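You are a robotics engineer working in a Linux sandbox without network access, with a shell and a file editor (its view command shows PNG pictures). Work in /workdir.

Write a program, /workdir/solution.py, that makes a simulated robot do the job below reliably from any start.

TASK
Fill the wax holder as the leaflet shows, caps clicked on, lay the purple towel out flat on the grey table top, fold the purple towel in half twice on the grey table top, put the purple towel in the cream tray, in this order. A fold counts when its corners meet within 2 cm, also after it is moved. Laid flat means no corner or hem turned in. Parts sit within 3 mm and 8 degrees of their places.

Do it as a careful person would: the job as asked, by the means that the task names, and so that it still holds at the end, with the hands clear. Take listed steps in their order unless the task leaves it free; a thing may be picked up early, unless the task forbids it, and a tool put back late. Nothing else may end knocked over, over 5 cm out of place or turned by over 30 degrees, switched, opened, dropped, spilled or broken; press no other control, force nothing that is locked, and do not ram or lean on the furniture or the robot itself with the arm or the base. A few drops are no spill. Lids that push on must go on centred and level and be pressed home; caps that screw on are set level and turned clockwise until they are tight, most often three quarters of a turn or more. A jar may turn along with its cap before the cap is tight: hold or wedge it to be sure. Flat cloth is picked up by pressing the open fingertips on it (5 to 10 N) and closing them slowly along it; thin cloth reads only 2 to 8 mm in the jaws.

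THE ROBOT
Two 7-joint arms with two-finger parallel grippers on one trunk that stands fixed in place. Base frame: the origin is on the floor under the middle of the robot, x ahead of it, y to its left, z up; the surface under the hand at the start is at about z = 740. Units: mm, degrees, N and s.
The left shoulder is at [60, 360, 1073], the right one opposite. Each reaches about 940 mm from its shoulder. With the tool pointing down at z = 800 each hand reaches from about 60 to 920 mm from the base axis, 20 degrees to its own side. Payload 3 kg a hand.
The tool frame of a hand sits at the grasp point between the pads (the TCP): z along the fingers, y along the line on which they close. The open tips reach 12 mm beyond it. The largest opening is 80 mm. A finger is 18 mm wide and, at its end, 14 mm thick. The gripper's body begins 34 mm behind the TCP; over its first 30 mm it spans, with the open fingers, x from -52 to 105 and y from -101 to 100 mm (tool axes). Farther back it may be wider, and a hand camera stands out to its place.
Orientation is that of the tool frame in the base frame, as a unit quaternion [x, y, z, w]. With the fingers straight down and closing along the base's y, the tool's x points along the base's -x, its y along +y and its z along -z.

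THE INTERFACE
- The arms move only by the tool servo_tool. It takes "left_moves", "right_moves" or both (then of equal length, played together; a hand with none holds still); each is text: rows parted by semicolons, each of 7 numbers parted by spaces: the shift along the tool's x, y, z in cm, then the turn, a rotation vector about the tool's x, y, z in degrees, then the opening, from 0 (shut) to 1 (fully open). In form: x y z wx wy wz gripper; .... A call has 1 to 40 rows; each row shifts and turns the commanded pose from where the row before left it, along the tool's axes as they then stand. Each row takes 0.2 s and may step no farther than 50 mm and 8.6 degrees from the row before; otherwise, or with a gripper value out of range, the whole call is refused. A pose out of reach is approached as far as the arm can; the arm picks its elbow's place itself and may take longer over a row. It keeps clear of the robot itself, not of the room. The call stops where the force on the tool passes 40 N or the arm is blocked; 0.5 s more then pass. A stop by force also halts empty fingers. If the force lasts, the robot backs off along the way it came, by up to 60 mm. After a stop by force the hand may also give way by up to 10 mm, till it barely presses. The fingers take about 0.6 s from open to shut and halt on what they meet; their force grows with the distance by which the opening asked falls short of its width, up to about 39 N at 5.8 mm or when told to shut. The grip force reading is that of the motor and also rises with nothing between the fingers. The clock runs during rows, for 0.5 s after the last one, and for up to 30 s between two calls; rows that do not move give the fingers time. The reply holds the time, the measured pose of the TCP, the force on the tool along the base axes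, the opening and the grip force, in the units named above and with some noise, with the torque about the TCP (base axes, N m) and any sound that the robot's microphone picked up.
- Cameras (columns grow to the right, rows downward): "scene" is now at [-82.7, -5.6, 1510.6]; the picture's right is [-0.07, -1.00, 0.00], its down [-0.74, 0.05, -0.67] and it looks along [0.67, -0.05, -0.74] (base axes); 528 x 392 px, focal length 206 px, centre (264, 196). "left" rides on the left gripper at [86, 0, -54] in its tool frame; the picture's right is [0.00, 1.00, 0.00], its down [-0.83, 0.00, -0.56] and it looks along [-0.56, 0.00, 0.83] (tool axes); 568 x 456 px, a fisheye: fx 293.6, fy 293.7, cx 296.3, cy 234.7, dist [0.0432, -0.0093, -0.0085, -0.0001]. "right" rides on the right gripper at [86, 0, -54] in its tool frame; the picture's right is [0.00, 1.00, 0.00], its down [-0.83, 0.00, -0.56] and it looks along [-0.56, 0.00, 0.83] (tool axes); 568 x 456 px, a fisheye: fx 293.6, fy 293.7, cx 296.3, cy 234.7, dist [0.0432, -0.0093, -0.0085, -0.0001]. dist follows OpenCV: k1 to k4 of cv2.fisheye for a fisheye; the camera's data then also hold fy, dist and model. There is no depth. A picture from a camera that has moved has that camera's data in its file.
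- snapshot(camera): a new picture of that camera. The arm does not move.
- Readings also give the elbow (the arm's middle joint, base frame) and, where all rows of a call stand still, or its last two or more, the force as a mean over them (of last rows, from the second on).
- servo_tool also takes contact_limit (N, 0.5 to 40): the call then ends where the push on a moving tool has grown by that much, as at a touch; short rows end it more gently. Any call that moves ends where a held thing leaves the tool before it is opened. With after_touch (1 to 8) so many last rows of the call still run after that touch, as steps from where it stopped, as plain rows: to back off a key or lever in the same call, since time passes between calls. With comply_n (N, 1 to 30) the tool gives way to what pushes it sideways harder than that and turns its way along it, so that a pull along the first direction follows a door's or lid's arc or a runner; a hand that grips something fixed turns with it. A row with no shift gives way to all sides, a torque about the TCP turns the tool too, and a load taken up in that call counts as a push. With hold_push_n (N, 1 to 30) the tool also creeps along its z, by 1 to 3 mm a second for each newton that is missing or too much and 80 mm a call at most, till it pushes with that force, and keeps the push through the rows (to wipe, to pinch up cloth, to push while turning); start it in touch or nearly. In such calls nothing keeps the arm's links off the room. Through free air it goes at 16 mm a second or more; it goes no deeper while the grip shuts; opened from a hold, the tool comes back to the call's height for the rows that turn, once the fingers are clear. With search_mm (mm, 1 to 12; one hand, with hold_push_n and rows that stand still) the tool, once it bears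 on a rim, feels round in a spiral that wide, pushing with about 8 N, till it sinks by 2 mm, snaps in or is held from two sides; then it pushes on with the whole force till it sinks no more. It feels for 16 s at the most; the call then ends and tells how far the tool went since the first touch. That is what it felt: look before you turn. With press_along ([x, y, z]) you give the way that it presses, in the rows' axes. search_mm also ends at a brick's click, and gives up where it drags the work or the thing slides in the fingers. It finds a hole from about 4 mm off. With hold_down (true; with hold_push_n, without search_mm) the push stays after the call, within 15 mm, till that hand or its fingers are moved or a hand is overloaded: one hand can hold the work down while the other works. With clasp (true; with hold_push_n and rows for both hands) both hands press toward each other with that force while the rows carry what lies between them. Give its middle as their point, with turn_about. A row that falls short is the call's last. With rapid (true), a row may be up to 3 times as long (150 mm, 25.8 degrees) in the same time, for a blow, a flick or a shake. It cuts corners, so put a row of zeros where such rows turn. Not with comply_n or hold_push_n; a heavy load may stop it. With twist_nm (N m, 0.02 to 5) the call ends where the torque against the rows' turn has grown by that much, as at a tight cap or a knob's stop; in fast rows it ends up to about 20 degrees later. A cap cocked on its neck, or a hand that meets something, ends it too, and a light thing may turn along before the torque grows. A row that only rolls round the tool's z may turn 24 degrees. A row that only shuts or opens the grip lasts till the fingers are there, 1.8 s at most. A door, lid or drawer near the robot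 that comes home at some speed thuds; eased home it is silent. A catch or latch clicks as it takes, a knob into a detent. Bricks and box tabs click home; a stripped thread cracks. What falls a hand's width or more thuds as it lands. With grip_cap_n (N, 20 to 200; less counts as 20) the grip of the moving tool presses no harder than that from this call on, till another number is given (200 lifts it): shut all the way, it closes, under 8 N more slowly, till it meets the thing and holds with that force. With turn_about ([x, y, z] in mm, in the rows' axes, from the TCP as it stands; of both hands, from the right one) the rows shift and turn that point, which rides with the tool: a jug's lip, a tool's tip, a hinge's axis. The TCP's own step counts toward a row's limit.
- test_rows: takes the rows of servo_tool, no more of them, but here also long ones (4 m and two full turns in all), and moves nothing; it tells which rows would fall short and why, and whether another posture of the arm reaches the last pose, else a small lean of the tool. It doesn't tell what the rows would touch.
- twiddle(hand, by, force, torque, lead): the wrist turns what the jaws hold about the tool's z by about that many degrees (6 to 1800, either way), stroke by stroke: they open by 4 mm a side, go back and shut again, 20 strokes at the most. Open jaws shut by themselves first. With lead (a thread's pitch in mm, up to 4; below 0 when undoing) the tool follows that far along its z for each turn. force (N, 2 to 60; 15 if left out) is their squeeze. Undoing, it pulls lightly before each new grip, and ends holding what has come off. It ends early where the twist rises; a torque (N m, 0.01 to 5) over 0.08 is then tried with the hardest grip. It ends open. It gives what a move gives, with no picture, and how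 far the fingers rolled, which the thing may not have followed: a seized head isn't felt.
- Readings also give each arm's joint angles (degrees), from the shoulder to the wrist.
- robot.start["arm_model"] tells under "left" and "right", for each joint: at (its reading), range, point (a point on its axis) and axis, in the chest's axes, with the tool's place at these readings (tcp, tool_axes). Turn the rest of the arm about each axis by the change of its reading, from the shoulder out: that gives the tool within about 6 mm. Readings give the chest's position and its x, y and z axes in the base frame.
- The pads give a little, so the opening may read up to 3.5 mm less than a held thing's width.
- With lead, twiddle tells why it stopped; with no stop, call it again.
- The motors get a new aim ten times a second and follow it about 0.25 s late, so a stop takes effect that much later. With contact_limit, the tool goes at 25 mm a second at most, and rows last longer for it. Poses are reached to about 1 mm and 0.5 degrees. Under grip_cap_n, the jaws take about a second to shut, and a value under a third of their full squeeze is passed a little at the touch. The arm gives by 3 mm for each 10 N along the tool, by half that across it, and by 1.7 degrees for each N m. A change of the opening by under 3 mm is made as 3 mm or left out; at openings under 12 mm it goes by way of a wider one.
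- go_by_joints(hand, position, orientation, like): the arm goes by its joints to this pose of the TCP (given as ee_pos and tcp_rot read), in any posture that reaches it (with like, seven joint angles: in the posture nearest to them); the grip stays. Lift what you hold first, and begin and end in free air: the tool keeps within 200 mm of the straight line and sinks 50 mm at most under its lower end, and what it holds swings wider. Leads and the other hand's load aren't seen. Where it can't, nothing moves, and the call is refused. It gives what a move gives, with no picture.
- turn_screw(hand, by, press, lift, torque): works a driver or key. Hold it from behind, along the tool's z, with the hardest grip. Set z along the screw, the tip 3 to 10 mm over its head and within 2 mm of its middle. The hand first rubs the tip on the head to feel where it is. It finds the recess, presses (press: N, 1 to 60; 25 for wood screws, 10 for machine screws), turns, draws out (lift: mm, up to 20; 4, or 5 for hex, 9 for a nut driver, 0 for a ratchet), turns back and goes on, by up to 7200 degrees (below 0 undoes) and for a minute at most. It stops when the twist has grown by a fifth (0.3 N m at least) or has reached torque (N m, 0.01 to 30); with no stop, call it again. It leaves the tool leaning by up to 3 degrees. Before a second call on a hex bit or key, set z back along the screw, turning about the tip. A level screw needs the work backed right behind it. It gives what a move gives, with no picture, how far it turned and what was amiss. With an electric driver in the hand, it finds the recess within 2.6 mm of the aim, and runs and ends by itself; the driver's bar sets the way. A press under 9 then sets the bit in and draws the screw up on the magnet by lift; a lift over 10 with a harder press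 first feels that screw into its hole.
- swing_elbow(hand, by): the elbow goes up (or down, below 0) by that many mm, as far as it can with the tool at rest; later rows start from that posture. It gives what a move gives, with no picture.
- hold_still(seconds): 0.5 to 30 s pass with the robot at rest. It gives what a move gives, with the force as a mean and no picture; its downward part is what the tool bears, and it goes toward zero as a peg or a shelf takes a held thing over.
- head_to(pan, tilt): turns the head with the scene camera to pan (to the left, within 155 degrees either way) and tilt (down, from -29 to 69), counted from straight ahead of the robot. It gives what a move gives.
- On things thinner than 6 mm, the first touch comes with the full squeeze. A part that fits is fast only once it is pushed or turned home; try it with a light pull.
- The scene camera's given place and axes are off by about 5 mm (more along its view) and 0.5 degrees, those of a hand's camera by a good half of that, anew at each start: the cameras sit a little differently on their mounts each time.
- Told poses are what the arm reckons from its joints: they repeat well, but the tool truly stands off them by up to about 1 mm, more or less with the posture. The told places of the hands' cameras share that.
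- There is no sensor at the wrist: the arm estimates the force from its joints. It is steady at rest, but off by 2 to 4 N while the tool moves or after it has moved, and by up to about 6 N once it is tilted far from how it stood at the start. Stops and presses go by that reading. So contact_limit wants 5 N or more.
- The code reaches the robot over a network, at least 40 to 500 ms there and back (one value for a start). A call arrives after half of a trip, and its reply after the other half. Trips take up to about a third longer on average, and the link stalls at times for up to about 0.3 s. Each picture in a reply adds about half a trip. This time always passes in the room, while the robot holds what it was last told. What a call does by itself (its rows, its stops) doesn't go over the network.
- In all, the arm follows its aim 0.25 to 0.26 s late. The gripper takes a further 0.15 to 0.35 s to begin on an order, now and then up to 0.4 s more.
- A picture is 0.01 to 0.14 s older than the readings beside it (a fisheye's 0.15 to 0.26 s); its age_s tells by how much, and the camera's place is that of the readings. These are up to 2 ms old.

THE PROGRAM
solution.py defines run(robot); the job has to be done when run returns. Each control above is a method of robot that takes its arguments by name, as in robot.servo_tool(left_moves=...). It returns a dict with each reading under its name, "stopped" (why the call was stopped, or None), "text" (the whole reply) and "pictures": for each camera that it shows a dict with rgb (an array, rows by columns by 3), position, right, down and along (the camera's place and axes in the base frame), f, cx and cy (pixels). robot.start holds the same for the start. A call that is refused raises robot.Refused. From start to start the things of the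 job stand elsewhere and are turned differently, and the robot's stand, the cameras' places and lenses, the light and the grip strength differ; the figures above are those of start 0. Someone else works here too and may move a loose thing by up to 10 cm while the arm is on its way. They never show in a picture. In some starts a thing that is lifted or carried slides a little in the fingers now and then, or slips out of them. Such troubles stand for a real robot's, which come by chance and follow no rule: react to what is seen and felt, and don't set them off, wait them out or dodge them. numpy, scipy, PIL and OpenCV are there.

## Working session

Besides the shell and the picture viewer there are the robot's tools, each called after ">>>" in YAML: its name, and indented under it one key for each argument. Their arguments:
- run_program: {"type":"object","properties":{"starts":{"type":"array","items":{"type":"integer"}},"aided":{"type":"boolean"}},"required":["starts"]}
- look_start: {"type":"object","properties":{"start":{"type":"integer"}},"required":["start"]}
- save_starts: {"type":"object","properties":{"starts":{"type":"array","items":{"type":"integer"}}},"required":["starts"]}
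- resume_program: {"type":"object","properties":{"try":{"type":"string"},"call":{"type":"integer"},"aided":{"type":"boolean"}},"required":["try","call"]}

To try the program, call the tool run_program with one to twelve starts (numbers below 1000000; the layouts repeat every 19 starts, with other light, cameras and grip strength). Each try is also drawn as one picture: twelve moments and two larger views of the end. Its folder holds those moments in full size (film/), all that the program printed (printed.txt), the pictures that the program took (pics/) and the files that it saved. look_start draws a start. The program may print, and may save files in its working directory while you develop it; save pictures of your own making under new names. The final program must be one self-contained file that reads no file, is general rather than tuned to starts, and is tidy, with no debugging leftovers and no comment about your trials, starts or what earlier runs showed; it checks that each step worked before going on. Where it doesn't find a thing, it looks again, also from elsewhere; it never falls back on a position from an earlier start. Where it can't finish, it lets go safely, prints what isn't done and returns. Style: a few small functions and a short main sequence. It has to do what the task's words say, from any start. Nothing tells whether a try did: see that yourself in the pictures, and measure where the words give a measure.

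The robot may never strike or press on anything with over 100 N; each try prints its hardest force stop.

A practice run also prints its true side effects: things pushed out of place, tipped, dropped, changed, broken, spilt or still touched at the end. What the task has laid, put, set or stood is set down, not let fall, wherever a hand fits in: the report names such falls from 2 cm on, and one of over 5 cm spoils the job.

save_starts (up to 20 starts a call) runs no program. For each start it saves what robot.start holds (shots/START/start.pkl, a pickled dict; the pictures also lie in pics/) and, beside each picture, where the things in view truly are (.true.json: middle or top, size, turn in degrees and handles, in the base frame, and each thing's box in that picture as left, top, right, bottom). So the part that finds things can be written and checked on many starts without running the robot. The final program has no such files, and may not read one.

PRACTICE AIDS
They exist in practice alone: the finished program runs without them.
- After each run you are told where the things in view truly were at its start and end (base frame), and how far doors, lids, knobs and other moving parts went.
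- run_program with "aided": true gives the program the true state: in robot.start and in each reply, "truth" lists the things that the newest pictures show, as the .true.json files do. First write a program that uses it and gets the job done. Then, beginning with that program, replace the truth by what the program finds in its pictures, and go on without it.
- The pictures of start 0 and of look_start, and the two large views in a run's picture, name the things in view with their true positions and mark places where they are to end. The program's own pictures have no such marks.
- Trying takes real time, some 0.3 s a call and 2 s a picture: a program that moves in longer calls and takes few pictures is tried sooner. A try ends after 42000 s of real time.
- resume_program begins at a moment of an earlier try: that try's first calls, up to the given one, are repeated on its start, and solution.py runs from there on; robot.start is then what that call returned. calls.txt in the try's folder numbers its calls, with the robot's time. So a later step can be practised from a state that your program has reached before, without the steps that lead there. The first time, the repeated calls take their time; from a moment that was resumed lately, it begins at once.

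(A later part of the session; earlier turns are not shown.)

```bash
cd /workdir && wc -l src/*.py && ls runs | tail -15 && cat src/e_holder.py
```

```text
   259 src/a_core.py
   122 src/b_things.py
   271 src/c_vision.py
   135 src/d_plan.py
   502 src/e_holder.py
    91 src/f_sight.py
   343 src/f_towel.py
   273 src/f_wfold.py
    30 src/g_main.py
  2026 total
120_start435
120_start436
121_start431
122_start437
122_start438
122_start439
122_start440
122_start441
122_start442
122_start443
122_start444
122_start445
122_start446
122_start447
122_start448


# ---------------------------------------------------------------- the table

# Where the hands look over the table from: x, y, yaw and tilt.
STATIONS = [(540, 330, 0, -15), (720, 380, 0, -10), (680, 200, -90, -15), (700, 300, -170, -20),
            (560, 520, -90, -15), (500, 120, -30, -15), (640, -20, -30, -10), (800, 150, -20, 0)]
PARKED = {hand: np.array([480, 520 * side, HIGH]) for hand, side in SIDE.items()}
Hold = namedtuple("Hold", "hand part pose width unfit first_seen")


class Part:
    def __init__(self, kind, seat):
        self.kind, self.seat = kind, standing(seat[0], seat[1], 0, seat[2])
        self.pose, self.placed, self.snapped, self.tried = None, False, not kind.hollow, []


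class Bench:
    """What is known of the things on the table, and the one hand that works among them at a time."""

    def __init__(self, rig):
        self.rig, self.hand = rig, "right"
        self.parts = [Part(*step) for step in STEPS]
        self.corner = self.holder = self.leaflet = self.tray = self.hold = self.towel = self.place = None
        self.cloth, self.views = np.zeros((0, 3)), []

    def tool(self):
        return self.rig.tool(self.hand)

    def load(self):
        """The kind and the pose in the tool frame of what the working hand holds, as a list."""
        return [(self.hold.part.kind, self.hold.pose)] if self.hold and self.hold.hand == self.hand else []

    def things(self, without=()):
        found = [(HOLDER, self.holder), (LEAFLET, self.leaflet), (TRAY, self.tray)]
        for part in self.parts:
            pose = self.holder * part.seat if part.placed else part.pose
            found.append((part.kind, None if part in without else pose))
        return [(kind, pose) for kind, pose in found if pose is not None and kind not in without]

    def in_view(self, without=()):
        """The things that may hide something in a picture, the held part too."""
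        return self.things(without) + [(kind, self.tool() * pose) for kind, pose in self.load()]

    def space(self, without=(), hand=None):
        points = [pose.apply(kind.skin) for kind, pose in self.things(without)]
        return Space(hand or self.hand, np.concatenate([self.cloth, *points]))

    def filled_holder(self):
        return Kind("holder", HOLDER.solids + [solid.shifted(part.seat.pos) for part in self.parts if part.placed
                                               for solid in part.kind.solids])

    def base_of(self, part):
        """The part that a cap goes on."""
        return next((other for other in self.parts[:self.parts.index(part)]
                     if np.allclose(other.seat.pos[:2], part.seat.pos[:2])), None)

    def route_to(self, end, opening=None):
        ways = self.space().route(self.tool(), end, *[pose.apply(kind.skin) for kind, pose in self.load()])
        return [ways[0], ways[1]._replace(opening=opening), *ways[2:]]

    def move(self, ways, **limits):
        arrived = self.rig.move({self.hand: ways}, **limits)
        if self.load() and self.rig.width(self.hand) < self.hold.width - 10:
            self.hold = None
            self.rig.wait(3)
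            raise Surprise("the part slipped out")
        return arrived

    def follow(self, ways, **limits):
        if not self.move(ways, **limits):
            raise Surprise("the hand did not arrive")

    def rise(self):
        self.move([Way(self.tool().pos + 30 * UP)], step=8)
        self.move([Way(at(self.tool().pos, max(self.tool().pos[2], ABOVE_PARTS + 25)))])

    def draw_back(self):
        """Draw the hand out a little from under or over the other arm."""
        (pos, rot), space = self.tool(), self.space()
        poses = [Pose(pos + shift, rot) for shift in product((-60, 0, 60), np.array([0, 40, 90]) * SIDE[self.hand], (-30, 10, 120))]
        options = ranked((space.cost(pose, 80) + np.linalg.norm(pose.pos - SHOULDER[self.hand]), [Way(*pose)]) for pose in poses)
        for _, ways in options:
            if self.rig.can(self.hand, ways):
                return self.move(ways)

    def park(self, hand):
        """Take a hand to its side, keeping low on the way so as to pass under the other arm."""
        self.hand = hand
        for _ in range(4):
            ways = self.route_to(Pose(at(PARKED[hand], ABOVE_PARTS + 25), facing()))
            if self.move([*ways[:-1], Way(PARKED[hand])]) or "other arm" not in self.rig.now["text"]:
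                break
            self.draw_back()
        if not self.load():
            self.rig.unwind(hand)

    def use(self, hand):
        """Give the table to one hand; the other waits at its side."""
        if np.linalg.norm(self.rig.pos(OTHER[hand]) - PARKED[OTHER[hand]]) > 30:
            self.park(OTHER[hand])
        self.hand = hand
        if self.rig.wound(hand) and not self.load():
            self.park(hand)

    def look_from(self, tool):
        """A picture from a pose, or from above it where there is no room."""
        self.move(self.route_to(tool, None if self.load() else 80)[:None if self.space().cost(tool, 80) < 25 else -1])
        return self.rig.look(self.hand)

    def views_from(self, stations, height=HIGH):
        return [self.look_from(Pose(at(place, height), facing(yaw, tilt))) for *place, yaw, tilt in stations]


def calibrated(views, holder, things=(), slack=ON_TABLE):
    """Learn how a camera sits on its hand from its views of the holder; return the holder's pose."""
    for _ in range(3):
        holder, score, _ = fit(views, HOLDER, holder, things, slack, calibrate=True)
    if score > 0.5:
        return holder
    views[0].mount[:] = 0


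def calibrate_right(bench):
    for height in (950, 1000, HIGH):
        bench.use("right")
        out = (bench.holder.pos - SHOULDER["right"]) * [1, 1, 0]
        short = max(150, np.linalg.norm(out) - 700)
        x, y, _ = bench.holder.pos - short * unit(out)
        tilt = heading([height - 720, short + 86]) - 48
        views = bench.views_from([(x, y, heading(out) + turn, tilt) for turn in (-55, 0, 55)], height)
        if calibrated(views, bench.holder, bench.things([HOLDER]), np.zeros(6)):
            return
        survey(bench)
    raise Failed("the right hand's camera does not show the holder")


def find_tray(bench):
    """Find the tray by its tint and its light rim."""
    bench.use("right")
    x, views = max(bench.corner[0] + 230, 440), []
    for y in (-380, -260, -500):
        views += bench.views_from([(x, y, 0, -25), (x - 40, y + 50, 90, -25)])
        cream = evidence(views, "cream", 4) * (room_on_table(bench.corner, bench.things([TRAY])) > 24)
        outline = largest_patch((cream > 0.5) & (GRID[..., 0] < x + 300), GRID)
        middle, sides, yaw = cv2.minAreaRect(outline.astype(np.float32))
        found = fit(views, TRAY, standing(*middle, wrap(yaw + 90 * (sides[0] < sides[1]), 180)))
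        if np.allclose(sorted(sides), [245, 285], atol=40) and found.score > 0.2:
            bench.tray = found.pose
            return
    raise Failed("the tray can't be found")


def holder_views(bench, height):
    x, y = max(bench.holder.pos[0], 420), bench.holder.pos[1]
    bench.use("left")
    return bench.views_from([(x, y, -120, -10), (x, y, -10, -10)], height)


def survey(bench, thorough=False, calibrate=False):
    """Find the holder and all things round it afresh, from more places if one of them is missing."""
    bench.use("left")
    for stations in (STATIONS[:4], STATIONS, STATIONS[3:])[thorough:]:
        views = bench.views_from(stations) + (holder_views(bench, 980) if thorough else [])
        missing = find_fixtures(bench, views)
        if calibrate and not missing:
            bench.holder = calibrated(views + holder_views(bench, ABOVE_PARTS + 15), bench.holder)
        missing = missing or ("holder" if bench.holder is None else find_parts(bench, views))
        if not missing:
            return
    raise Failed("the %s can't be found" % missing)


def find_fixtures(bench, views):
    """Find the table's edge, the towel, the leaflet and the holder; name what is missing."""
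    if bench.corner is None:
        bench.corner = table_corner(views)
    bench.cloth = np.concatenate([
        np.insert(GRID[::3, ::3][evidence(views, "purple", height)[::3, ::3] > 0.6], 2, TABLE + height, axis=1)
        for height in LEVELS[:4]])
    room = room_on_table(bench.corner, [])
    leaflet = search(views, LEAFLET, room, count=5)
    holder = search(views, bench.filled_holder(), room, last_seen=bench.holder)
    if leaflet.score > 0.25:
        bench.leaflet = leaflet.pose
    if holder.score > 0.28:
        bench.holder = holder.pose
    return "holder" if holder.score <= 0.28 else "leaflet" if bench.leaflet is None else None


def find_part(bench, views, part, room, level=0):
    for kind, least in [(part.kind, 0.55 if part.kind.hollow else 0.44)] + [(CAP.rim, 0.62)] * (part.kind is CAP):
        found = search(views, kind, room, bench.things(), level)
        if found.score > least:
            return found.pose


def find_parts(bench, views):
    """Find the loose parts, the tall ones first; name one that is missing. The next one may have fallen on the holder."""
    loose = [part for part in bench.parts if not part.placed and not (bench.hold and bench.hold.part is part)]
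    for part in loose:
        part.pose = None
    for part in sorted(loose[::-1], key=lambda part: -part.kind.height):
        part.pose = find_part(bench, views, part, room_on_table(bench.corner, bench.things()))
    if loose and loose[0].pose is None and not bench.hold:
        loose[0].placed = on_its_seat(bench, loose[0], views)
        if not loose[0].placed:
            on_holder = room_on_table(bench.corner, [(HOLDER, bench.holder)]) == 0
            room = on_holder * room_on_table(bench.corner, bench.things([HOLDER]))
            loose[0].pose = find_part(bench, views, loose[0], room, HOLDER.height)
    return next((part.kind.name for part in loose if part.pose is None and not part.placed), None)


def on_its_seat(bench, part, views):
    """Whether the views show the part where it belongs."""
    seat, kind = bench.holder * part.seat, part.kind.in_shade
    found = fit(views, kind, seat, bench.things([part]), slack=[1, 1, 2, 1, 1, 1])
    off = (seat.inv() * found.pose).apply(kind.middle) - kind.middle
    return found.score > 0.3 and np.linalg.norm(off) < 4


# ---------------------------------------------------------------- the holder

def free_spots(bench, part, hand):
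    """A few roomy places on the table within easy reach of the left hand and of the given one."""
    room = room_on_table(bench.corner, bench.things([part]))
    room = np.minimum(room, cKDTree(np.r_[bench.cloth[:, :2], [[0, 0]]]).query(GRID)[0])
    awkward = sum(abs(np.linalg.norm(GRID - SHOULDER[one][:2], axis=2) - 560).clip(130) for one in ("left", hand))
    worth = room.clip(max=120) + room / 100 - awkward / 3
    peaks = np.argwhere((worth == ndimage.maximum_filter(worth, 15)) & (room > 45))
    return [GRID[tuple(peak)] for peak in sorted(peaks, key=lambda peak: -worth[tuple(peak)])[:3]]


def best_hand(bench, part):
    """The hand that reaches a part's seat most easily, and at what cost."""
    options = []
    for hand, extra in (("left", 0), ("right", 45)):
        space, seat = bench.space([part, bench.base_of(part)], hand), bench.holder * part.seat
        for grip in ways_to_hold(part.kind):
            if not grip.unfit and grip.cost + extra < min(options, default=[150])[0]:
                seatings = space.seatings(part.kind, grip.tool.inv(), grip.width, seat)
                options += [(grip.cost + cost + extra, hand) for cost, _ in seatings[:1]]
    return min(options, default=(np.inf, "left"))


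def placings(bench, part, held, width, unfit, spots, detour):
    """Where the tool can leave a held part: on its seat or, dearer, on the table for a better grip."""
    seats = [] if unfit else bench.space([part, bench.base_of(part)]).seatings(
        part.kind, held, width, bench.holder * part.seat)
    tables = bench.space([part]).set_downs(part.kind, held, width, spots)
    return [(cost, tool, True) for cost, tool in seats[:3]] + [(cost + detour, tool, False) for cost, tool in tables[:2]]


def choose_grip(bench, part):
    """The easiest grip with which an arm can also go on to put the part down; one that was tried counts for less."""
    least, seater = best_hand(bench, part)
    if np.isinf(least):
        raise Failed("the place of the %s can't be reached" % part.kind.name)
    spots = free_spots(bench, part, seater)[:1 if part.pose.tilt() < 45 else 3]
    for hand in sorted(SIDE, key=lambda hand: hand != seater):
        grips, plans = ranked(bench.space([part], hand).grips(part.kind, part.pose)), []
        if grips:
            bench.use(hand)
        for grip in grips:
            options = placings(bench, part, grip.tool.inv() * part.pose, grip.width, grip.unfit, spots, least + 110)
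            repeats = sum(grip.tool.near(old, 25, 18) for old in part.tried)
            plans += [(grip.cost + cost + 80 * repeats, grip, tool) for cost, tool, _ in options if repeats < 3]
        for _, grip, tool in ranked(plans)[:40]:
            load = (grip.tool.inv() * part.pose).apply(part.kind.skin)
            if bench.rig.can(hand, bench.route_to(grip.tool) + bench.space([part]).route(grip.tool, tool, load)):
                part.tried.append(grip.tool)
                return grip
    shove(bench, part)
    raise Surprise("the %s had to be moved" % part.kind.name)


def touch(bench, tool):
    """Lower the shut fingertips on what stands below a pose."""
    bench.follow(bench.route_to(tool.raised(30), 0))
    bench.move([Way(*tool.raised(-4))], step=3, contact_limit=6)


def shoves(bench, part):
    """Ways to slide a low part under the fingertips to where it can be gripped, the best first."""
    points, options = part.pose.apply(part.kind.skin), []
    top = at(part.pose.apply(part.kind.solids[0].corners.mean(0)), points[:, 2].max() + 12)
    room, axis = room_on_table(bench.corner, bench.things([part])), heading(part.pose.rot.apply(UP))
    rolls = part.kind.round and lying(part.pose)
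    for hand, turn, by in product(SIDE, range(0, 360, 180 if rolls else 45), (40, 100, 160)):
        space, shifts = bench.space([part], hand), np.linspace(0, about("z", axis + turn).apply([by, 0, 0]), by // 30 + 1)
        if top[2] < TABLE + 60 and room_at(room, points + shifts[1:, None]).min() > 0:
            rots = [leaning(hand, top, facing(yaw), 45).rot for yaw in axis + np.arange(0, 360, 22.5)]
            for cost, rot in ranked((max(space.cost(Pose(top + shift, rot), 0) for shift in shifts), rot) for rot in rots)[:1]:
                grips = space.grips(part.kind, Pose(part.pose.pos + shifts[-1], part.pose.rot))
                cost += min([grip.cost for grip in grips] + [500]) - 2 * room_at(room, top + shifts)[-1].clip(max=110)
                options.append((cost, hand, Pose(top, rot), shifts[-1]))
    return ranked(options)


def shove(bench, part):
    for _, hand, tool, shift in shoves(bench, part)[:1]:
        bench.use(hand)
        touch(bench, tool)
        bench.move([Way(bench.tool().pos + shift)], step=8, hold_push_n=5)
        return bench.rise()
    raise Failed("the %s can't be reached" % part.kind.name)


def find_open_end(bench, part):
    """Tell from close by which way round a fallen cap lies: its open end shows a rim and is darker inside."""
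    options = []
    for pose in (part.pose, part.pose * Pose(2 * part.kind.middle, UPSIDE_DOWN)):
        mouth, score = -pose.rot.apply(UP), 0.25
        if mouth[2] > -0.5:
            eye = at(pose.pos + 110 * mouth, TABLE + 75)
            tools = [Pose(eye + about("z", yaw).apply([86, 0, 0]), facing(yaw, -20 * mouth[2]))
                     for yaw in heading(-mouth) + np.array([0, -45, 45])]
            hand, tool = min(product(SIDE, tools), key=lambda one: strain(*one) + 20 * (one[0] != bench.hand))
            bench.use(hand)
            view = bench.look_from(tool)
            score = fit([view], part.kind.rim, pose, bench.things([part]), slack=[1, 1, 0, 0, 0, 1], reaches=(4, 2)).score
            score += 0.1 * np.log(view.level / (1 + sample(view.soft, view.project([pose.pos])).max()))
        options.append((-score, pose))
    part.pose = ranked(options)[0][1]


def held_pose(view, kind, pose):
    """A gripped part's pose in the tool frame, as the hand's camera sees it."""
    found = fit([view], kind.in_shade, view.tool * pose, slack=[0.5, 0.5, 0.5, 0, 0, 0], reaches=(6, 3, 2))
    return view.tool.inv() * found.pose


def slide_of(view, kind, pose):
    """How far a gripped part has slid from a pose, down or along the fingers, in the tool frame."""
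    start = view.tool * pose
    fits = [fit([view], kind.in_shade, frame * nudge([0, 0, by, 0, 0, 0]) * frame.inv() * start,
                slack=[0.1, 0.1, 1, 0, 0, 0], frame=frame, reaches=(4, 2))
            for frame in (Pose(start.pos, DOWN), view.tool) for by in range(0, 31, 3)]
    best = max(fits, key=lambda found: found.score)
    slide = view.tool.rot.inv().apply(best.pose.pos - start.pos)
    return slide * (best.score > fits[0].score + 0.1 or np.linalg.norm(fits[0].pose.pos - best.pose.pos) < 2)


def seen_close(bench, part):
    """The pose of the part below the hand, by whichever of its looks suits the light there."""
    view, kind = bench.rig.look(bench.hand), part.kind
    fits = [fit([view], looks, part.pose, bench.things([part]), [5, 5, 0, 0, 0, 5 * (lying(part.pose) or not kind.round)])
            for looks in (CAP.rim if kind is CAP and part.pose.tilt() > 135 else kind, kind.in_shade)]
    for found in sorted(fits, key=lambda found: -found.score):
        if found.score > 0.3 and np.linalg.norm(found.pose.pos - part.pose.pos) < 8:
            return found.pose
    raise Surprise("the %s is not where it was" % kind.name)


def pick_up(bench, part):
    grip = choose_grip(bench, part)
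    rig, hand, kind = bench.rig, bench.hand, part.kind
    top = part.pose.apply(kind.skin)[:, 2].max()
    bench.follow(bench.route_to(grip.tool.raised(top + 30 - grip.tool.pos[2]), grip.width + 14))
    seen = seen_close(bench, part)
    aim = seen * part.pose.inv() * grip.tool
    bench.follow([Way(at(aim.pos, rig.pos(hand)[2]), aim.rot), Way(aim.pos)], contact_limit=8)
    rig.stay([hand], 0)
    if abs(rig.width(hand) - grip.width) > 4:
        rig.stay([hand], grip.width + 14)
        raise Surprise("the %s is not in the jaws" % kind.name)
    view = rig.look(hand)
    off = aim.inv() * view.tool
    held = (aim * nudge(np.r_[off.pos, off.rot.as_rotvec(degrees=True)] * [1, 0, 1, 0, 1, 0])).inv() * seen
    bench.hold = Hold(hand, part, held, grip.width, grip.unfit, held_pose(view, kind, held))
    part.pose = None


def note_sliding(bench, view):
    hold = bench.hold
    slide = slide_of(view, hold.part.kind, hold.first_seen)
    if np.linalg.norm(slide) > 2:
        shift = Pose(slide, Rotation.identity())
        bench.hold = hold._replace(pose=shift * hold.pose, first_seen=shift * hold.first_seen)


def let_go(bench, room):
    bench.rig.stay([bench.hand], bench.hold.width + room)
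    bench.hold = None
    bench.rise()


def set_on_table(bench, tool):
    bench.follow(bench.route_to(tool.raised(25)))
    bench.move([Way(*tool.raised(-5))], step=3, contact_limit=6)
    let_go(bench, 20)


def seen_seat(bench, part, view):
    """Where the part is to go, from a close view of the holder and, for a cap, of the part below it."""
    found = fit([view], HOLDER, bench.holder, bench.in_view([HOLDER]), slack=[5, 5, 0, 0, 0, 3])
    if found.seen > 15:
        if found.score < 0.4 or np.linalg.norm(found.pose.pos - bench.holder.pos) > 10:
            raise Surprise("the holder is not where it was")
        bench.holder = found.pose
    base = bench.base_of(part)
    if not base:
        return bench.holder * part.seat
    below = fit([view], base.kind, bench.holder * base.seat, bench.in_view([base]),
                slack=[0.3, 0.3, 0, 0, 0, 0.5], reaches=(4, 2))
    return below.pose * base.seat.inv() * part.seat


def aim_at(seat, hold, tool):
    """The pose of the tool, turned as little as may be, that puts the held part on the seat."""
    spin = heading((seat.inv() * tool * hold.pose).rot.apply([1, 0, 0]))
    return seat * standing(0, 0, spin if hold.part.kind.round else spin - wrap(spin, 180), 0) * hold.pose.inv()


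def lower_in(bench, part, tool):
    """Lower the held part onto its seat and press a cap home, trying a little aside where it meets a rim."""
    rig, base = bench.rig, bench.base_of(part)
    rim = (base.seat.pos[2] + base.kind.height if base else HOLDER.height) - part.seat.pos[2]
    for aside in ((0, 0), (0, 0), (1.6, 0), (-1.6, 0), (0, 1.6), (0, -1.6), (3.2, 0), (-3.2, 0)):
        bench.follow([Way(*tool.raised(rim + 6))], step=15)
        tool = aim_at(seen_seat(bench, part, rig.look(bench.hand)), bench.hold, tool)
        aim = Pose(tool.pos + about("z", heading(tool.rot.apply([1, 0, 0]))).apply([*aside, 0]), tool.rot)
        bench.follow([Way(*aim.raised(rim + 4))])
        bench.move([Way(*aim.raised(-2))], step=3, contact_limit=9)
        if base:
            part.snapped = bench.tool().pos[2] < tool.pos[2] + rim - 4 and press(bench, 26)
        if base and part.snapped or bench.tool().pos[2] < tool.pos[2] + (4 if base else 8):
            return
        bench.move([Way(at(bench.tool().pos, tool.pos[2] + rim + 35))], step=10)
        note_sliding(bench, rig.look(bench.hand))
        tool = aim_at(bench.holder * part.seat, bench.hold, tool)
    bench.hold = bench.hold._replace(unfit=True)
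    raise Surprise("the %s does not go in" % part.kind.name)


def press(bench, force):
    """Press straight down; tell whether a cap snapped home."""
    snapped = bench.rig.heard("snap")
    bench.rig.stay([bench.hand], rows=8, hold_push_n=force, press_along=bench.tool().rot.inv().apply(-UP).tolist())
    return snapped or bench.rig.heard("snap")


def put_down(bench):
    """Put the held part on its seat or, where this grip does not allow that, on the table."""
    hand, part, held, width, unfit, _ = bench.hold
    bench.use(hand)
    least, seater = best_hand(bench, part)
    options = ranked(placings(bench, part, held, width, unfit, free_spots(bench, part, seater), min(least, 150) + 110))
    tool, seated = next(((tool, seated) for _, tool, seated in options if bench.rig.can(hand, bench.route_to(tool))),
                        (None, False))
    if tool is None:
        raise Failed("there is no place for the %s" % part.kind.name)
    bench.follow(bench.route_to(tool)[:-1])
    view = bench.rig.look(hand)
    note_sliding(bench, view)
    if not seated:
        set_on_table(bench, (tool * held * bench.hold.pose.inv()))
        return survey(bench)
    lower_in(bench, part, aim_at(seen_seat(bench, part, view), bench.hold, tool))
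    let_go(bench, 8)
    part.placed = (not part.snapped or on_its_seat(bench, part, [bench.rig.look(hand)])
                   or on_its_seat(bench, part, holder_views(bench, 950)))
    if not part.placed:
        raise Surprise("the %s does not sit right" % part.kind.name)


def press_cap_home(bench, part):
    """Press a cap that was not heard to snap with the shut fingertips, and feel whether it is home."""
    bench.use(best_hand(bench, part)[1])
    space, top = bench.space([part, bench.base_of(part)]), (bench.holder * part.seat).apply(part.kind.height * UP)
    tools = [leaning(bench.hand, top + 12 * UP, facing(yaw), 35) for yaw in range(0, 360, 30)]
    for _, tool in ranked((space.cost(tool, 0) - tool.tilt(), tool) for tool in tools)[:1]:
        touch(bench, tool)
        part.snapped = press(bench, 30) or abs(bench.tool().apply(corners_of(fingers(0)))[:, 2].min() - top[2]) < 3
        bench.rise()
    part.placed = part.snapped
    if not part.placed:
        raise Surprise("the %s does not sit right" % part.kind.name)


def fill_holder(bench):
    for part in bench.parts:
        lost = False
        for attempt in range(12):
            try:
                if lost:
                    lost = survey(bench, thorough=True)
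                if not part.placed:
                    if not bench.hold:
                        if part.kind.hollow and (attempt or lying(part.pose)):
                            find_open_end(bench, part)
                        pick_up(bench, part)
                    put_down(bench)
                if part.placed and not part.snapped:
                    press_cap_home(bench, part)
            except Surprise as surprise:
                print("looking again:", surprise)
                lost = True
            if part.placed and part.snapped:
                break
        else:
            raise Failed("the %s is not in its place" % part.kind.name)
```

```bash
cd /workdir && cat src/d_plan.py
```

```text
# ---------------------------------------------------------------- planning

# An unfit grip serves only to bring a part to a better place on the table.
Grip = namedtuple("Grip", "cost tool width unfit")


def corners_of(boxes):
    return np.array([corner for low, high in boxes for corner in product(*zip(low, high))])


def gap(boxes, points):
    """The least distance from the boxes to the points."""
    points = points[(points ** 2).sum(1) < 260 ** 2]
    outside = np.maximum(boxes[:, None, 0] - points, points - boxes[:, None, 1]).clip(0)
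    return np.sqrt((outside ** 2).sum(-1).min(initial=1e4))


def ranked(options):
    return sorted((option for option in options if np.isfinite(option[0])), key=lambda option: option[0])


def strain(hand, tool):
    """How awkward a pose of the tool is for the arm; infinite where it is out of reach."""
    wrist, out = wrist_of(hand, tool), unit(at(tool.pos - SHOULDER[hand], 0))
    roll = lean_and_yaw(hand, tool.pos, tool.rot)[1] - heading(out) + 45 * SIDE[hand]
    cramped = max(0, 255 - np.linalg.norm(wrist[:2]))
    if wrist @ out < 170 or not LEAST_REACH < np.linalg.norm(wrist) < 716 or abs(roll) > 158:
        return np.inf
    stretched = max(0, np.linalg.norm(wrist) - 680)
    return stretched + cramped ** 2 / 40 + max(0, abs(roll) + cramped - 120) / 2 + abs(roll) / 50


@lru_cache
def ways_to_hold(kind):
    """Grips in a part's own frame: from its top and, for one that has fallen, from its other end too."""
    found = []
    for side, height, tilt in product((0,) if kind.round else (0, 90), kind.grips, range(-180, 180, 5)):
        cost = abs(wrap(tilt, 180)) + 1.5 * (height - kind.grips[0])
        if abs(tilt) > 65:
            if abs(tilt) < (120 if kind.hollow else 95) or not kind.hollow and height > kind.grips[0]:
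                continue
            height = kind.height - height if kind.hollow else 0.45 * kind.height
        outline = [solid for solid in kind.solids if solid.foot < max(height - 8, 2)][-1].outline
        width, tool = np.ptp(outline[:, int(side == 0)]), Pose(height * UP, facing(side, tilt))
        skin = tool.inv().apply(kind.skin)
        if gap(BODY, skin) > 2.5 and gap(fingers(width + 2), skin) > 0.3:
            found.append(Grip(cost, tool, width, side > 0))
    return found


class Space:
    """The room that a hand has among obstacles, which are given as points."""

    def __init__(self, hand, obstacles):
        self.hand, self.obstacles, self.nearest = hand, obstacles, cKDTree(obstacles)

    def cost(self, tool, opening):
        """The cost of a pose of the hand; infinite where it can't be there."""
        cost = strain(self.hand, tool)
        if np.isinf(cost) or tool.apply(corners_of(fingers(opening)))[:, 2].min() < TABLE + 1:
            return np.inf
        room = min(tool.apply(corners_of(BODY))[:, 2].min() - TABLE,
                   gap(np.concatenate([BODY, fingers(opening)]), tool.inv().apply(self.obstacles)),
                   self.nearest.query(SHOULDER[self.hand] + wrist_of(self.hand, tool))[0] - WRIST_RADIUS)
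        return np.inf if room < 3 else cost + 60 * np.exp(-room / 8)

    def grips(self, kind, pose):
        """For each way to hold a part, the easiest pose of the tool that takes it where it is."""
        turned = [pose * standing(0, 0, spin, 0) for spin in kind.spins]
        if kind.round and lying(pose):
            turned = [one for one in turned if abs(one.rot.apply([0, 1, 0])[2]) < 0.05]
        floor = pose.apply(kind.skin)[:, 2].min()
        floor = TABLE if floor < TABLE + 10 else floor + 1
        for grip in ways_to_hold(kind):
            options = []
            for tool in (one * grip.tool for one in turned):
                if tool.tilt() < 119 or abs(tool.rot.apply([0, 1, 0])[2]) > 0.05:
                    continue
                lift = max(0, floor + 2.5 - tool.apply(corners_of(fingers(grip.width)))[:, 2].min(),
                           TABLE + 5 - tool.apply(corners_of(BODY))[:, 2].min())
                if lift < (5 if pose.tilt() < 45 else 9):
                    cost = grip.cost + self.cost(tool.raised(lift), grip.width + 14) + 2 * lift
                    options.append(grip._replace(cost=cost, tool=tool.raised(lift)))
            yield from ranked(options)[:1]

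    def seatings(self, kind, held, width, seat):
        """Poses of the tool that put a held part on its seat, the easiest first."""
        tools = [seat * standing(0, 0, spin, 0) * held.inv() for spin in kind.spins]
        return ranked((self.cost(tool, width + 8), tool) for tool in tools if tool.tilt() > 110)

    def set_downs(self, kind, held, width, spots):
        """Poses of the tool that stand a held part on the table, or lay it down if it is held upside down."""
        laid = held.tilt() < 90
        rest = kind.rests[int(laid)]
        turns = [rest.rot * about("z", spin) * held.rot.inv() for spin in kind.spins]
        level = min(turns, key=lambda rot: 3 * abs(rot.apply([0, 1, 0])[2]) + rot.apply(UP)[2])
        if abs(level.apply([0, 1, 0])[2]) > 0.15:
            return []
        tilt = np.degrees(np.arctan2(-level.apply([1, 0, 0])[2], -level.apply(UP)[2]))
        depth, _, height = np.ptp((facing(0, tilt) * held.rot).apply(kind.skin), axis=0)
        settles = 0.6 * heading([height, depth]) * (height < 30)  # from this lean a low cap settles level by itself
        options, reliefs = [], {(0, 0), (settles / 2, 0), (settles, 0), (0, 14 * kind.hollow)}
        for spot, yaw, (lean, lift) in product(spots, range(0, 360, 45), reliefs):
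            tool = Pose(0 * UP, facing(yaw, tilt - lean * np.sign(tilt)))
            points = (tool * held).apply(kind.skin)
            tool = Pose(at(spot - points.mean(0)[:2], TABLE + lift - points[:, 2].min()), tool.rot)
            top = (tool * held).apply(kind.height * UP)
            from_top = Pose(at(top, TABLE + 20), facing(heading(top[:2] - spot), -35))
            regrip = 150 + min(200, self.cost(from_top, width + 20)) if laid else 0
            options.append((self.cost(tool, width + 20) + lean + 3 * lift + abs(tilt) / 2 + regrip, tool))
        return ranked(options)

    def eased(self, tool):
        """The pose shifted toward or away from the shoulder, to where the arm turns the hand freely."""
        out = (tool.pos - SHOULDER[self.hand]) * [1, 1, 0]
        reach = np.linalg.norm(out)
        return Pose(tool.pos + out * (np.clip(reach, 400, 620) / reach - 1), tool.rot)

    def route(self, start, end, load=None):
        """Ways from one pose to another: up, across above all parts and clear of the obstacles, and down.

        The load is given as points in the tool frame; it is allowed to hang lower than it was gripped.
        """
        boxes = np.array([*BODY, *fingers(80)] + ([] if load is None else [[load.min(0), load.max(0)]]))
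        stops = [start, self.eased(start), self.eased(end), end]
        poses = path(self.hand, Way(*start), [Way(*stop) for stop in stops], 25, 12)
        hang = min(pose.rot.apply(corners_of(boxes))[:, 2].min() for pose in poses) - 25 * (load is not None)
        lowest = max(ABOVE_PARTS - hang, start.pos[2], end.pos[2])
        for height in np.arange(lowest, max(lowest + 1, 1250), 15):
            frames = (Pose(at(pose.pos, height), pose.rot) for pose in poses)
            if all(gap(boxes, frame.inv().apply(self.obstacles)) > 10 for frame in frames):
                break
        return [Way(at(stop.pos, height), stop.rot) for stop in stops] + [Way(*end)]
```

```bash
cd /workdir && cat dev/lg.sh; for s in 439 443 444; do echo "=== $s"; cut -c1-170 runs/122_start$s/printed.txt | tail -40; done
```

```text
# usage: lg.sh run from to
awk -v a=$2 -v b=$3 '/^[0-9]+ /{n=$1} n>=a && n<=b' /workdir/runs/$1/log.txt | grep -v "snapshot\|hold_still\|^  hem\|# look" | sed 's/ j\[[^]]*\]//g; s/servo_tool //; s/: the force on the tool changed.*//; s/\.[0-9]//g' | cut -c1-${W:-170}
=== 439
looking again: the part slipped out
looking again: the yellow cartridge had to be moved
looking again: the part slipped out
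SLID oil bottle [-0.0,0.0,7.6] [0.0,0.0,0.0]
looking again: the part slipped out
looking again: the part slipped out
the cartridge cap can't be reached; not done: fill the wax holder; lay out and fold the towel and put it in the tray
END own [[330,-164,743],[423,-90,743],[477,33,752],[260,-73,750]] gaps [119,246,134,115,164,242]
=== 443
looking again: the part slipped out
looking again: the pink cartridge had to be moved
looking again: the part slipped out
looking again: the talc shaker had to be moved
looking again: the talc shaker had to be moved
looking again: the part slipped out
there is no place for the talc shaker; not done: fill the wax holder; lay out and fold the towel and put it in the tray
END own [[388,-28,743],[499,10,744],[587,122,749],[338,65,746]] gaps [117,249,142,106,170,255]
=== 444
looking again: the part slipped out
the cartridge cap can't be reached; not done: fill the wax holder; lay out and fold the towel and put it in the tray
END own [[629,-116,743],[746,-85,743],[847,23,748],[601,-16,745]] gaps [121,259,148,104,161,249]
```

```bash
cd /workdir && cat src/a_core.py src/b_things.py src/g_main.py
```

```text
"""Fill the wax holder, then lay the towel flat, fold it twice and put it in the tray.

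Lengths are in mm and angles in degrees, in the robot's base frame.
"""
from collections import namedtuple
from contextlib import contextmanager
from functools import lru_cache
from itertools import product

import cv2
import numpy as np
from scipy import ndimage
from scipy.spatial import cKDTree
from scipy.spatial.transform import Rotation

TABLE = 740.0
TABLE_SIZE = np.array([730.0, 1380.0])
ABOVE_PARTS = 884.0
HIGH = 1060.0  # the fingers clear all that stands on the table
UP = np.array([0.0, 0.0, 1.0])
DOWN = Rotation.from_quat([0, 1, 0, 0])
SIDE = {"left": 1, "right": -1}
OTHER = {"left": "right", "right": "left"}
SHOULDER = {hand: np.array([60.0, 360.0 * side, 1073.0]) for hand, side in SIDE.items()}
PLAIN_POSTURE = [0, 0, 0, 130, 0, 55, 0]
WRIST_RADIUS = 78.0
LEAST_REACH = 222.0  # from the shoulder to the wrist, with the elbow all but fully bent


class Failed(Exception):
    """A step that could not be done."""


class Surprise(Exception):
    """Something is not as it was last seen; a fresh look may put it right."""


@contextmanager
def looking_again():
    """Give up the steps in hand at a surprise, and say why."""
    try:
        yield
    except Surprise as surprise:
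        print("looking again:", surprise)


# ---------------------------------------------------------------- geometry

def about(axis, angle):
    return Rotation.from_euler(axis, angle, degrees=True)


def facing(yaw=0.0, tilt=0.0, roll=0.0):
    """Fingers down and turned by yaw; tilt swings them away from the camera, roll to the tool's y."""
    return about("z", yaw) * DOWN * about("y", -tilt) * about("x", -roll)


def unit(v):
    return np.asarray(v, float) / (np.linalg.norm(v) + 1e-12)


def at(xy, z):
    return np.array([xy[0], xy[1], z], float)


def heading(v):
    return np.degrees(np.arctan2(v[1], v[0]))


def wrap(angle, period=360.0):
    return (angle + period / 2) % period - period / 2


class Pose(namedtuple("Pose", "pos rot")):
    """A frame: where its origin is and how it is turned."""

    def __mul__(self, other):
        return Pose(self.apply(other.pos), self.rot * other.rot)

    def apply(self, points):
        return self.pos + np.asarray(points, float) @ self.rot.as_matrix().T

    def inv(self):
        return Pose(-self.rot.inv().apply(self.pos), self.rot.inv())

    def raised(self, by):
        return Pose(self.pos + by * UP, self.rot)

    def near(self, other, distance, angle):
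        return (np.linalg.norm(self.pos - other.pos) < distance
                and np.degrees((self.rot.inv() * other.rot).magnitude()) < angle)

    def tilt(self):
        return np.degrees(np.arccos(np.clip(self.rot.apply(UP)[2], -1, 1)))


def standing(x, y, yaw=0.0, z=TABLE):
    return Pose(np.array([x, y, z], float), about("z", yaw))


def lying(pose):
    return bool(45 < pose.tilt() < 135)


def nudge(change):
    """The frame for a shift in mm and a turn in degrees."""
    return Pose(np.array(change[:3], float), Rotation.from_rotvec(change[3:], degrees=True))


def lean_and_yaw(hand, pos, rot):
    """Split an orientation into a lean and the yaw that lies within the wrist's range."""
    axis = rot.apply(UP)
    lean = np.cross(-UP, axis)
    lean *= np.arctan2(np.linalg.norm(lean), -axis[2]) / (np.linalg.norm(lean) + 1e-12)
    yaw = heading((Rotation.from_rotvec(-lean) * rot).apply([-1, 0, 0]))
    middle = heading(pos - SHOULDER[hand]) - 45 * SIDE[hand]
    return lean, middle + wrap(yaw - middle)


# ---------------------------------------------------------------- arms

Way = namedtuple("Way", "pos rot opening", defaults=(None, None, None))


def wrist_of(hand, tool):
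    """Where the wrist is for a pose of the tool, counted from the shoulder."""
    axis, offset = tool.rot.apply(UP), tool.pos - SHOULDER[hand]
    return offset - 207 * axis - 88 * unit(np.cross(axis, np.cross(UP, offset)))


def uncramped(hand, way):
    """A way, shifted away from the shoulder if the elbow can't bend enough for it."""
    wrist = wrist_of(hand, way)
    short = np.sqrt(max(0, LEAST_REACH ** 2 - wrist[2] ** 2)) - np.linalg.norm(wrist[:2])
    return way._replace(pos=way.pos + max(0, short) * unit(at(wrist, 0)))


def path(hand, start, ways, step, turn, least_rows=1):
    """Poses, one for each row, that lead from the start through the ways."""
    poses = [start]
    for way in ways:
        last = poses[-1]
        way = Way(*(old if new is None else new for old, new in zip(last, way)))
        lean, yaw = lean_and_yaw(hand, last.pos, last.rot)
        to_lean, to_yaw = lean_and_yaw(hand, way.pos, way.rot)
        angle = abs(to_yaw - yaw) + np.degrees(np.linalg.norm(to_lean - lean))
        rows = int(np.ceil(max(np.linalg.norm(way.pos - last.pos) / step, angle / turn, least_rows)))
        for s in np.arange(1, rows + 1) / rows:
            rot = Rotation.from_rotvec(lean + s * (to_lean - lean)) * facing(yaw + s * (to_yaw - yaw))
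            poses.append(Way(last.pos + s * (way.pos - last.pos), rot, way.opening))
    return poses[1:]


class Rig:
    """The robot, with its latest readings and the corrections for its hand cameras."""

    def __init__(self, robot):
        self.robot = robot
        self.now = robot.start
        self.opening = {hand: self.width(hand) for hand in SIDE}
        self.mount = {hand: np.zeros(6) for hand in SIDE}

    def pos(self, hand):
        return np.array(self.now[hand + "_ee_pos"], float)

    def rot(self, hand):
        return Rotation.from_quat(self.now[hand + "_tcp_rot"])

    def width(self, hand):
        return self.now[hand + "_grip_width"]

    def holds(self, hand):
        """Whether the jaws were told to shut and have something between them."""
        return self.opening[hand] == 0 and 0.8 < self.width(hand) < 50

    def tool(self, hand):
        return Pose(self.pos(hand), self.rot(hand))

    def heard(self, sound):
        return any(line.startswith("heard") and sound in line for line in self.now["text"].splitlines())

    def wait(self, seconds):
        self.now = self.robot.hold_still(seconds=seconds)

    def look(self, hand):
        self.wait(0.5)
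        picture = self.robot.snapshot(camera=hand)["pictures"][hand]
        return View(picture, self.tool(hand), self.width(hand), self.mount[hand])

    def paths(self, ways, step, turn):
        """For each hand the poses that lead through its ways; the hands arrive at each way together."""
        poses = {hand: [Way(*self.tool(hand), self.opening[hand])] for hand in ways}
        for stops in zip(*ways.values()):
            rows = max(len(path(hand, poses[hand][-1], [stop], step, turn)) for hand, stop in zip(ways, stops))
            for hand, stop in zip(ways, stops):
                poses[hand] += path(hand, poses[hand][-1], [stop], step, turn, rows)
        return {hand: [uncramped(hand, pose) for pose in poses[hand][1:]] for hand in ways}

    def rows(self, hand, poses):
        pos, rot, rows = self.pos(hand), self.rot(hand), []
        for pose in poses:
            shift = rot.inv().apply(pose.pos - pos) / 10
            turn = (rot.inv() * pose.rot).as_rotvec(degrees=True)
            rows.append(" ".join("%.4f" % v for v in (*shift, *turn, np.clip(pose.opening / 80, 0, 1))))
            pos, rot = pose.pos, pose.rot
        return "; ".join(rows)

    def move(self, ways, step=34, turn=8, **limits):
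        """Play the ways of one or both hands; tell whether all of them were reached."""
        goals = self.paths(ways, step, turn)
        for first in range(0, max(map(len, goals.values())), 39):
            part = {hand: poses[max(0, first - 1):first + 39] for hand, poses in goals.items()}
            self.now = self.robot.servo_tool(
                **{hand + "_moves": self.rows(hand, part[hand]) for hand in part}, **limits)
            self.opening.update({hand: part[hand][-1].opening for hand in part})
            if self.now["stopped"] or not all(self.tool(hand).near(part[hand][-1], 20, 8) for hand in part):
                return False
        return all(self.tool(hand).near(goals[hand][-1], 8, 4) for hand in goals)

    def stay(self, hands, opening=None, rows=1, **limits):
        """Rows that stand still, to work the jaws or to press."""
        for hand in hands:
            self.opening[hand] = self.opening[hand] if opening is None else opening
        self.now = self.robot.servo_tool(**{
            hand + "_moves": "; ".join(["0 0 0 0 0 0 %.4f" % min(self.opening[hand] / 80, 1)] * rows)
            for hand in hands}, **limits)
        return not self.now["stopped"]

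    def push_for(self, hands, newtons):
        """The force to ask for a downward push, given what the hands read while they are still in the air."""
        idle = np.mean([self.now[hand + "_contact_force"][2] for hand in hands])
        return float(max(1, newtons + np.clip(idle, -2, 5)))

    def touch_down(self, ways, newtons):
        """Lower the hands along their ways and press with a force; return what to ask for to keep it up."""
        push = self.push_for(ways, newtons)
        self.move(ways, step=5, contact_limit=min(10, newtons + 3))
        self.stay(ways, rows=4, hold_push_n=push)
        return push

    def can(self, hand, ways):
        """Whether the arm could follow the ways from its present posture."""
        rows = self.rows(hand, self.paths({hand: ways}, 400, 90)[hand])
        try:
            return "fall short" not in self.robot.test_rows(**{hand + "_moves": rows})["text"]
        except self.robot.Refused:
            return False

    def wound(self, hand, allowed=30):
        """Whether the elbow has wandered far from its plain posture, or the wrist has turned over."""
        joints = self.now[hand + "_joint angles"]
        return abs(joints[2]) > allowed or abs(joints[4]) > 100

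    def unwind(self, hand):
        try:
            self.now = self.robot.go_by_joints(hand=hand, position=self.pos(hand).tolist(), like=PLAIN_POSTURE,
                                               orientation=self.rot(hand).as_quat().tolist())
        except self.robot.Refused:
            pass


# ---------------------------------------------------------------- things

def box(length, width, x=0.0, y=0.0):
    return np.array([[1, 1], [-1, 1], [-1, -1], [1, -1]]) * [length / 2, width / 2] + [x, y]


def disc(diameter, x=0.0, y=0.0):
    angles = np.radians(np.arange(0, 360, 11.25))
    return np.c_[np.cos(angles), np.sin(angles)] * diameter / 2 + [x, y]


def between(start, end, spacing):
    count = int(np.ceil(np.linalg.norm(end - start) / spacing))
    return start + (np.arange(count)[:, None] + 0.5) / count * (end - start)


class Solid:
    """A convex body of one colour, drawn between an outline at its foot and one at its top."""

    def __init__(self, colour, outline, foot, top, taper=(1, 1), lean=0):
        self.colour, self.outline, self.foot, self.top, self.taper = colour, outline, foot, top, taper
        count, middle = len(outline), outline.mean(0)
        low = np.c_[outline, [foot] * count]
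        high = np.c_[middle + (outline - middle) * taper + [lean, 0], [top] * count]
        walls = np.cross(np.roll(low, -1, 0) - low, high - low)
        self.normals = np.r_[walls / np.linalg.norm(walls, axis=1)[:, None], [-UP, UP]]
        self.offsets = (self.normals * np.r_[low, low[:1], high[:1]]).sum(1)
        self.corners = np.r_[low, high]
        edges = [edge for i in range(count) for edge in (
            (low[i - 1], low[i], (i - 1) % count, count), (high[i - 1], high[i], (i - 1) % count, count + 1),
            (low[i], high[i], (i - 1) % count, i))]
        spacing = max(4, np.ptp(outline) / 50)
        marks = [(point, a, b) for start, end, a, b in edges for point in between(start, end, spacing)]
        self.marks = np.array([mark[0] for mark in marks])
        self.faces = np.array([mark[1:] for mark in marks])

    def shifted(self, by):
        return Solid(self.colour, self.outline + by[:2], self.foot + by[2], self.top + by[2], self.taper)

    def depth(self, points):
        """How far the points lie inside."""
        return (self.offsets - points @ self.normals.T).min(-1)

    def blocks(self, eye, points):
        """Whether the body stands between the eye and each point."""
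        rate = (points - eye) @ self.normals.T
        share = (self.offsets - 0.3 - self.normals @ eye) / np.where(abs(rate) < 1e-9, 1e-9, rate)
        return np.where(rate < 0, share, 0).max(1) < np.where(rate > 0, share, 1).min(1).clip(max=1)


class Kind:
    """A sort of thing: its solids, the heights to grip it at and the other ways it may lie."""

    def __init__(self, name, solids, grips=(), falls=()):
        self.name, self.solids, self.grips = name, solids, grips
        self.hollow, self.in_shade = name.endswith("cap"), self
        self.height = max(solid.top for solid in solids)
        self.round = len(solids[0].outline) > 4
        self.spins = range(0, 360, 15 if self.round else 180)
        self.skin = thinned(np.concatenate([np.r_[s.corners, s.marks, faces_of(s)] for s in solids]))
        self.middle = self.height / 2 * UP
        self.rests = [standing(0, 0)] + [self.resting(rot) for rot in falls]

    def resting(self, rot):
        return Pose(at(-rot.apply(self.solids[0].corners.mean(0)), TABLE - rot.apply(self.skin)[:, 2].min()), rot)


def faces_of(solid):
    """Points spread over the walls of a solid."""
    low, high = np.split(solid.corners, 2)
    rings = [low + s * (high - low) for s in np.linspace(0, 1, int((solid.top - solid.foot) / 14) + 2)]
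    return np.concatenate([between(ring[i - 1], ring[i], 14) for ring in rings for i in range(len(ring))])


def thinned(points):
    return points[np.sort(np.unique(np.round(points / 7), axis=0, return_index=True)[1])]


def cartridge(colour):
    solids = [Solid(colour, box(43.4, 22.6), 0.3, 100), Solid("white", box(39.5, 18), 100, 114),
              Solid(colour, box(34, 11), 114, 120, (1, 0.6))]
    return Kind(colour + " cartridge", solids, (93, 99), (ON_FACE, ON_SIDE))


ON_FACE, ON_SIDE, UPSIDE_DOWN = about("x", 90), about("y", 90), about("x", 180)
HOLES = [box(46.4, 25.4, -36, 32), box(46.4, 25.4, 36, 32), disc(36.4, -36, -26), disc(46.4, 36, -26)]
HOLDER = Kind("holder", [Solid("wood", box(148, 124), 0, 34)] + [Solid("dark", hole, 33, 34) for hole in HOLES])
YELLOW, PINK = cartridge("yellow"), cartridge("pink")
TALC = Kind("talc shaker", [Solid("blue", disc(44), 1.5, 70), Solid("white", disc(37.5), 70, 81)], (60, 66, 83), (ON_FACE,))
OIL = Kind("oil bottle", [Solid("green", disc(33.5), 1.5, 64), Solid(None, disc(33.5), 64, 80, (0.5, 0.5)),
                          Solid("green", disc(20), 80, 96)], (92,), (ON_FACE,))
TALC_CAP = Kind("talc cap", [Solid("blue", disc(44), 0, 16.5)], (14,), (ON_FACE,))
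CAP = Kind("cartridge cap", [Solid("white", box(44, 23), 0, 26)], (16, 19), (ON_FACE, ON_SIDE))
CAP.in_shade = Kind("cartridge cap", [Solid("shaded", box(44, 23), 0, 26)])
CAP.rim = Kind("rim", [Solid("rim", box(42.5, 21.5), 0, 26)])
CAP.rim.rests = [CAP.resting(UPSIDE_DOWN)]
TALC_CAP.rim = Kind("rim", [Solid("rim", disc(42.5), 0, 16.5)])
TRAY = Kind("tray", [Solid("white", box(275, 235), 0, 28), Solid(None, box(255, 215), 0, 28), Solid(None, box(235, 195), 0, 28)])
LEAFLET = Kind("leaflet", [Solid("white", box(193, 420), 0, 265, (0.02, 1), 54)])

# The leaflet's steps: each part with its place in the holder's frame.
STEPS = [(YELLOW, (-36, 32, 6)), (PINK, (36, 32, 6)), (TALC, (36, -26, 6)), (OIL, (-36, -26, 6)),
         (TALC_CAP, (36, -26, 76)), (CAP, (-36, 32, 106)), (CAP, (36, 32, 106))]

# The hand as boxes (lowest corner, highest corner) in the tool frame: palm, back, camera, wrist.
BODY = np.array([[[-22, -102, -112], [22, 102, -34]], [[-52, -18, -86], [0, 18, -44]],
                 [[0, -22, -100], [106, 22, -37]], [[-55, -90, -230], [55, 90, -104]]], float)


def fingers(opening):
    half = opening / 2
    one = np.array([[[-9, half, -6], [9, half + 14, 12]], [[-11, half + 4, -34], [11, half + 27, -6]]])
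    return np.concatenate([one, np.sort(one * [1, -1, 1], axis=1)])


def block(low, high):
    return Solid(None, box(*(high - low)[:2], *(high + low)[:2] / 2), low[2], high[2])


HAND = Kind("hand", [block(low - 8, high + 8) for low, high in BODY])


# ---------------------------------------------------------------- the job

def leave(bench):
    """Put down what is still held and take both hands clear."""
    with looking_again():
        if bench.hold:
            bench.use(bench.hold.hand)
            for spot in free_spots(bench, bench.hold.part, bench.hand)[:1]:
                set_on_table(bench, Pose(at(spot, TABLE), bench.tool().rot))
        lay_down(bench)
        for hand in SIDE:
            bench.park(hand)


def run(robot):
    bench = Bench(Rig(robot))
    to_do = ["fill the wax holder", "lay out and fold the towel and put it in the tray"]
    try:
        survey(bench, calibrate=True)
        calibrate_right(bench)
        find_tray(bench)
        fill_holder(bench)
        del to_do[0]
        put_towel_away(bench)
        print("done")
    except (Failed, Surprise) as trouble:
        print("%s; not done: %s" % (trouble, "; ".join(to_do)))
    leave(bench)
```

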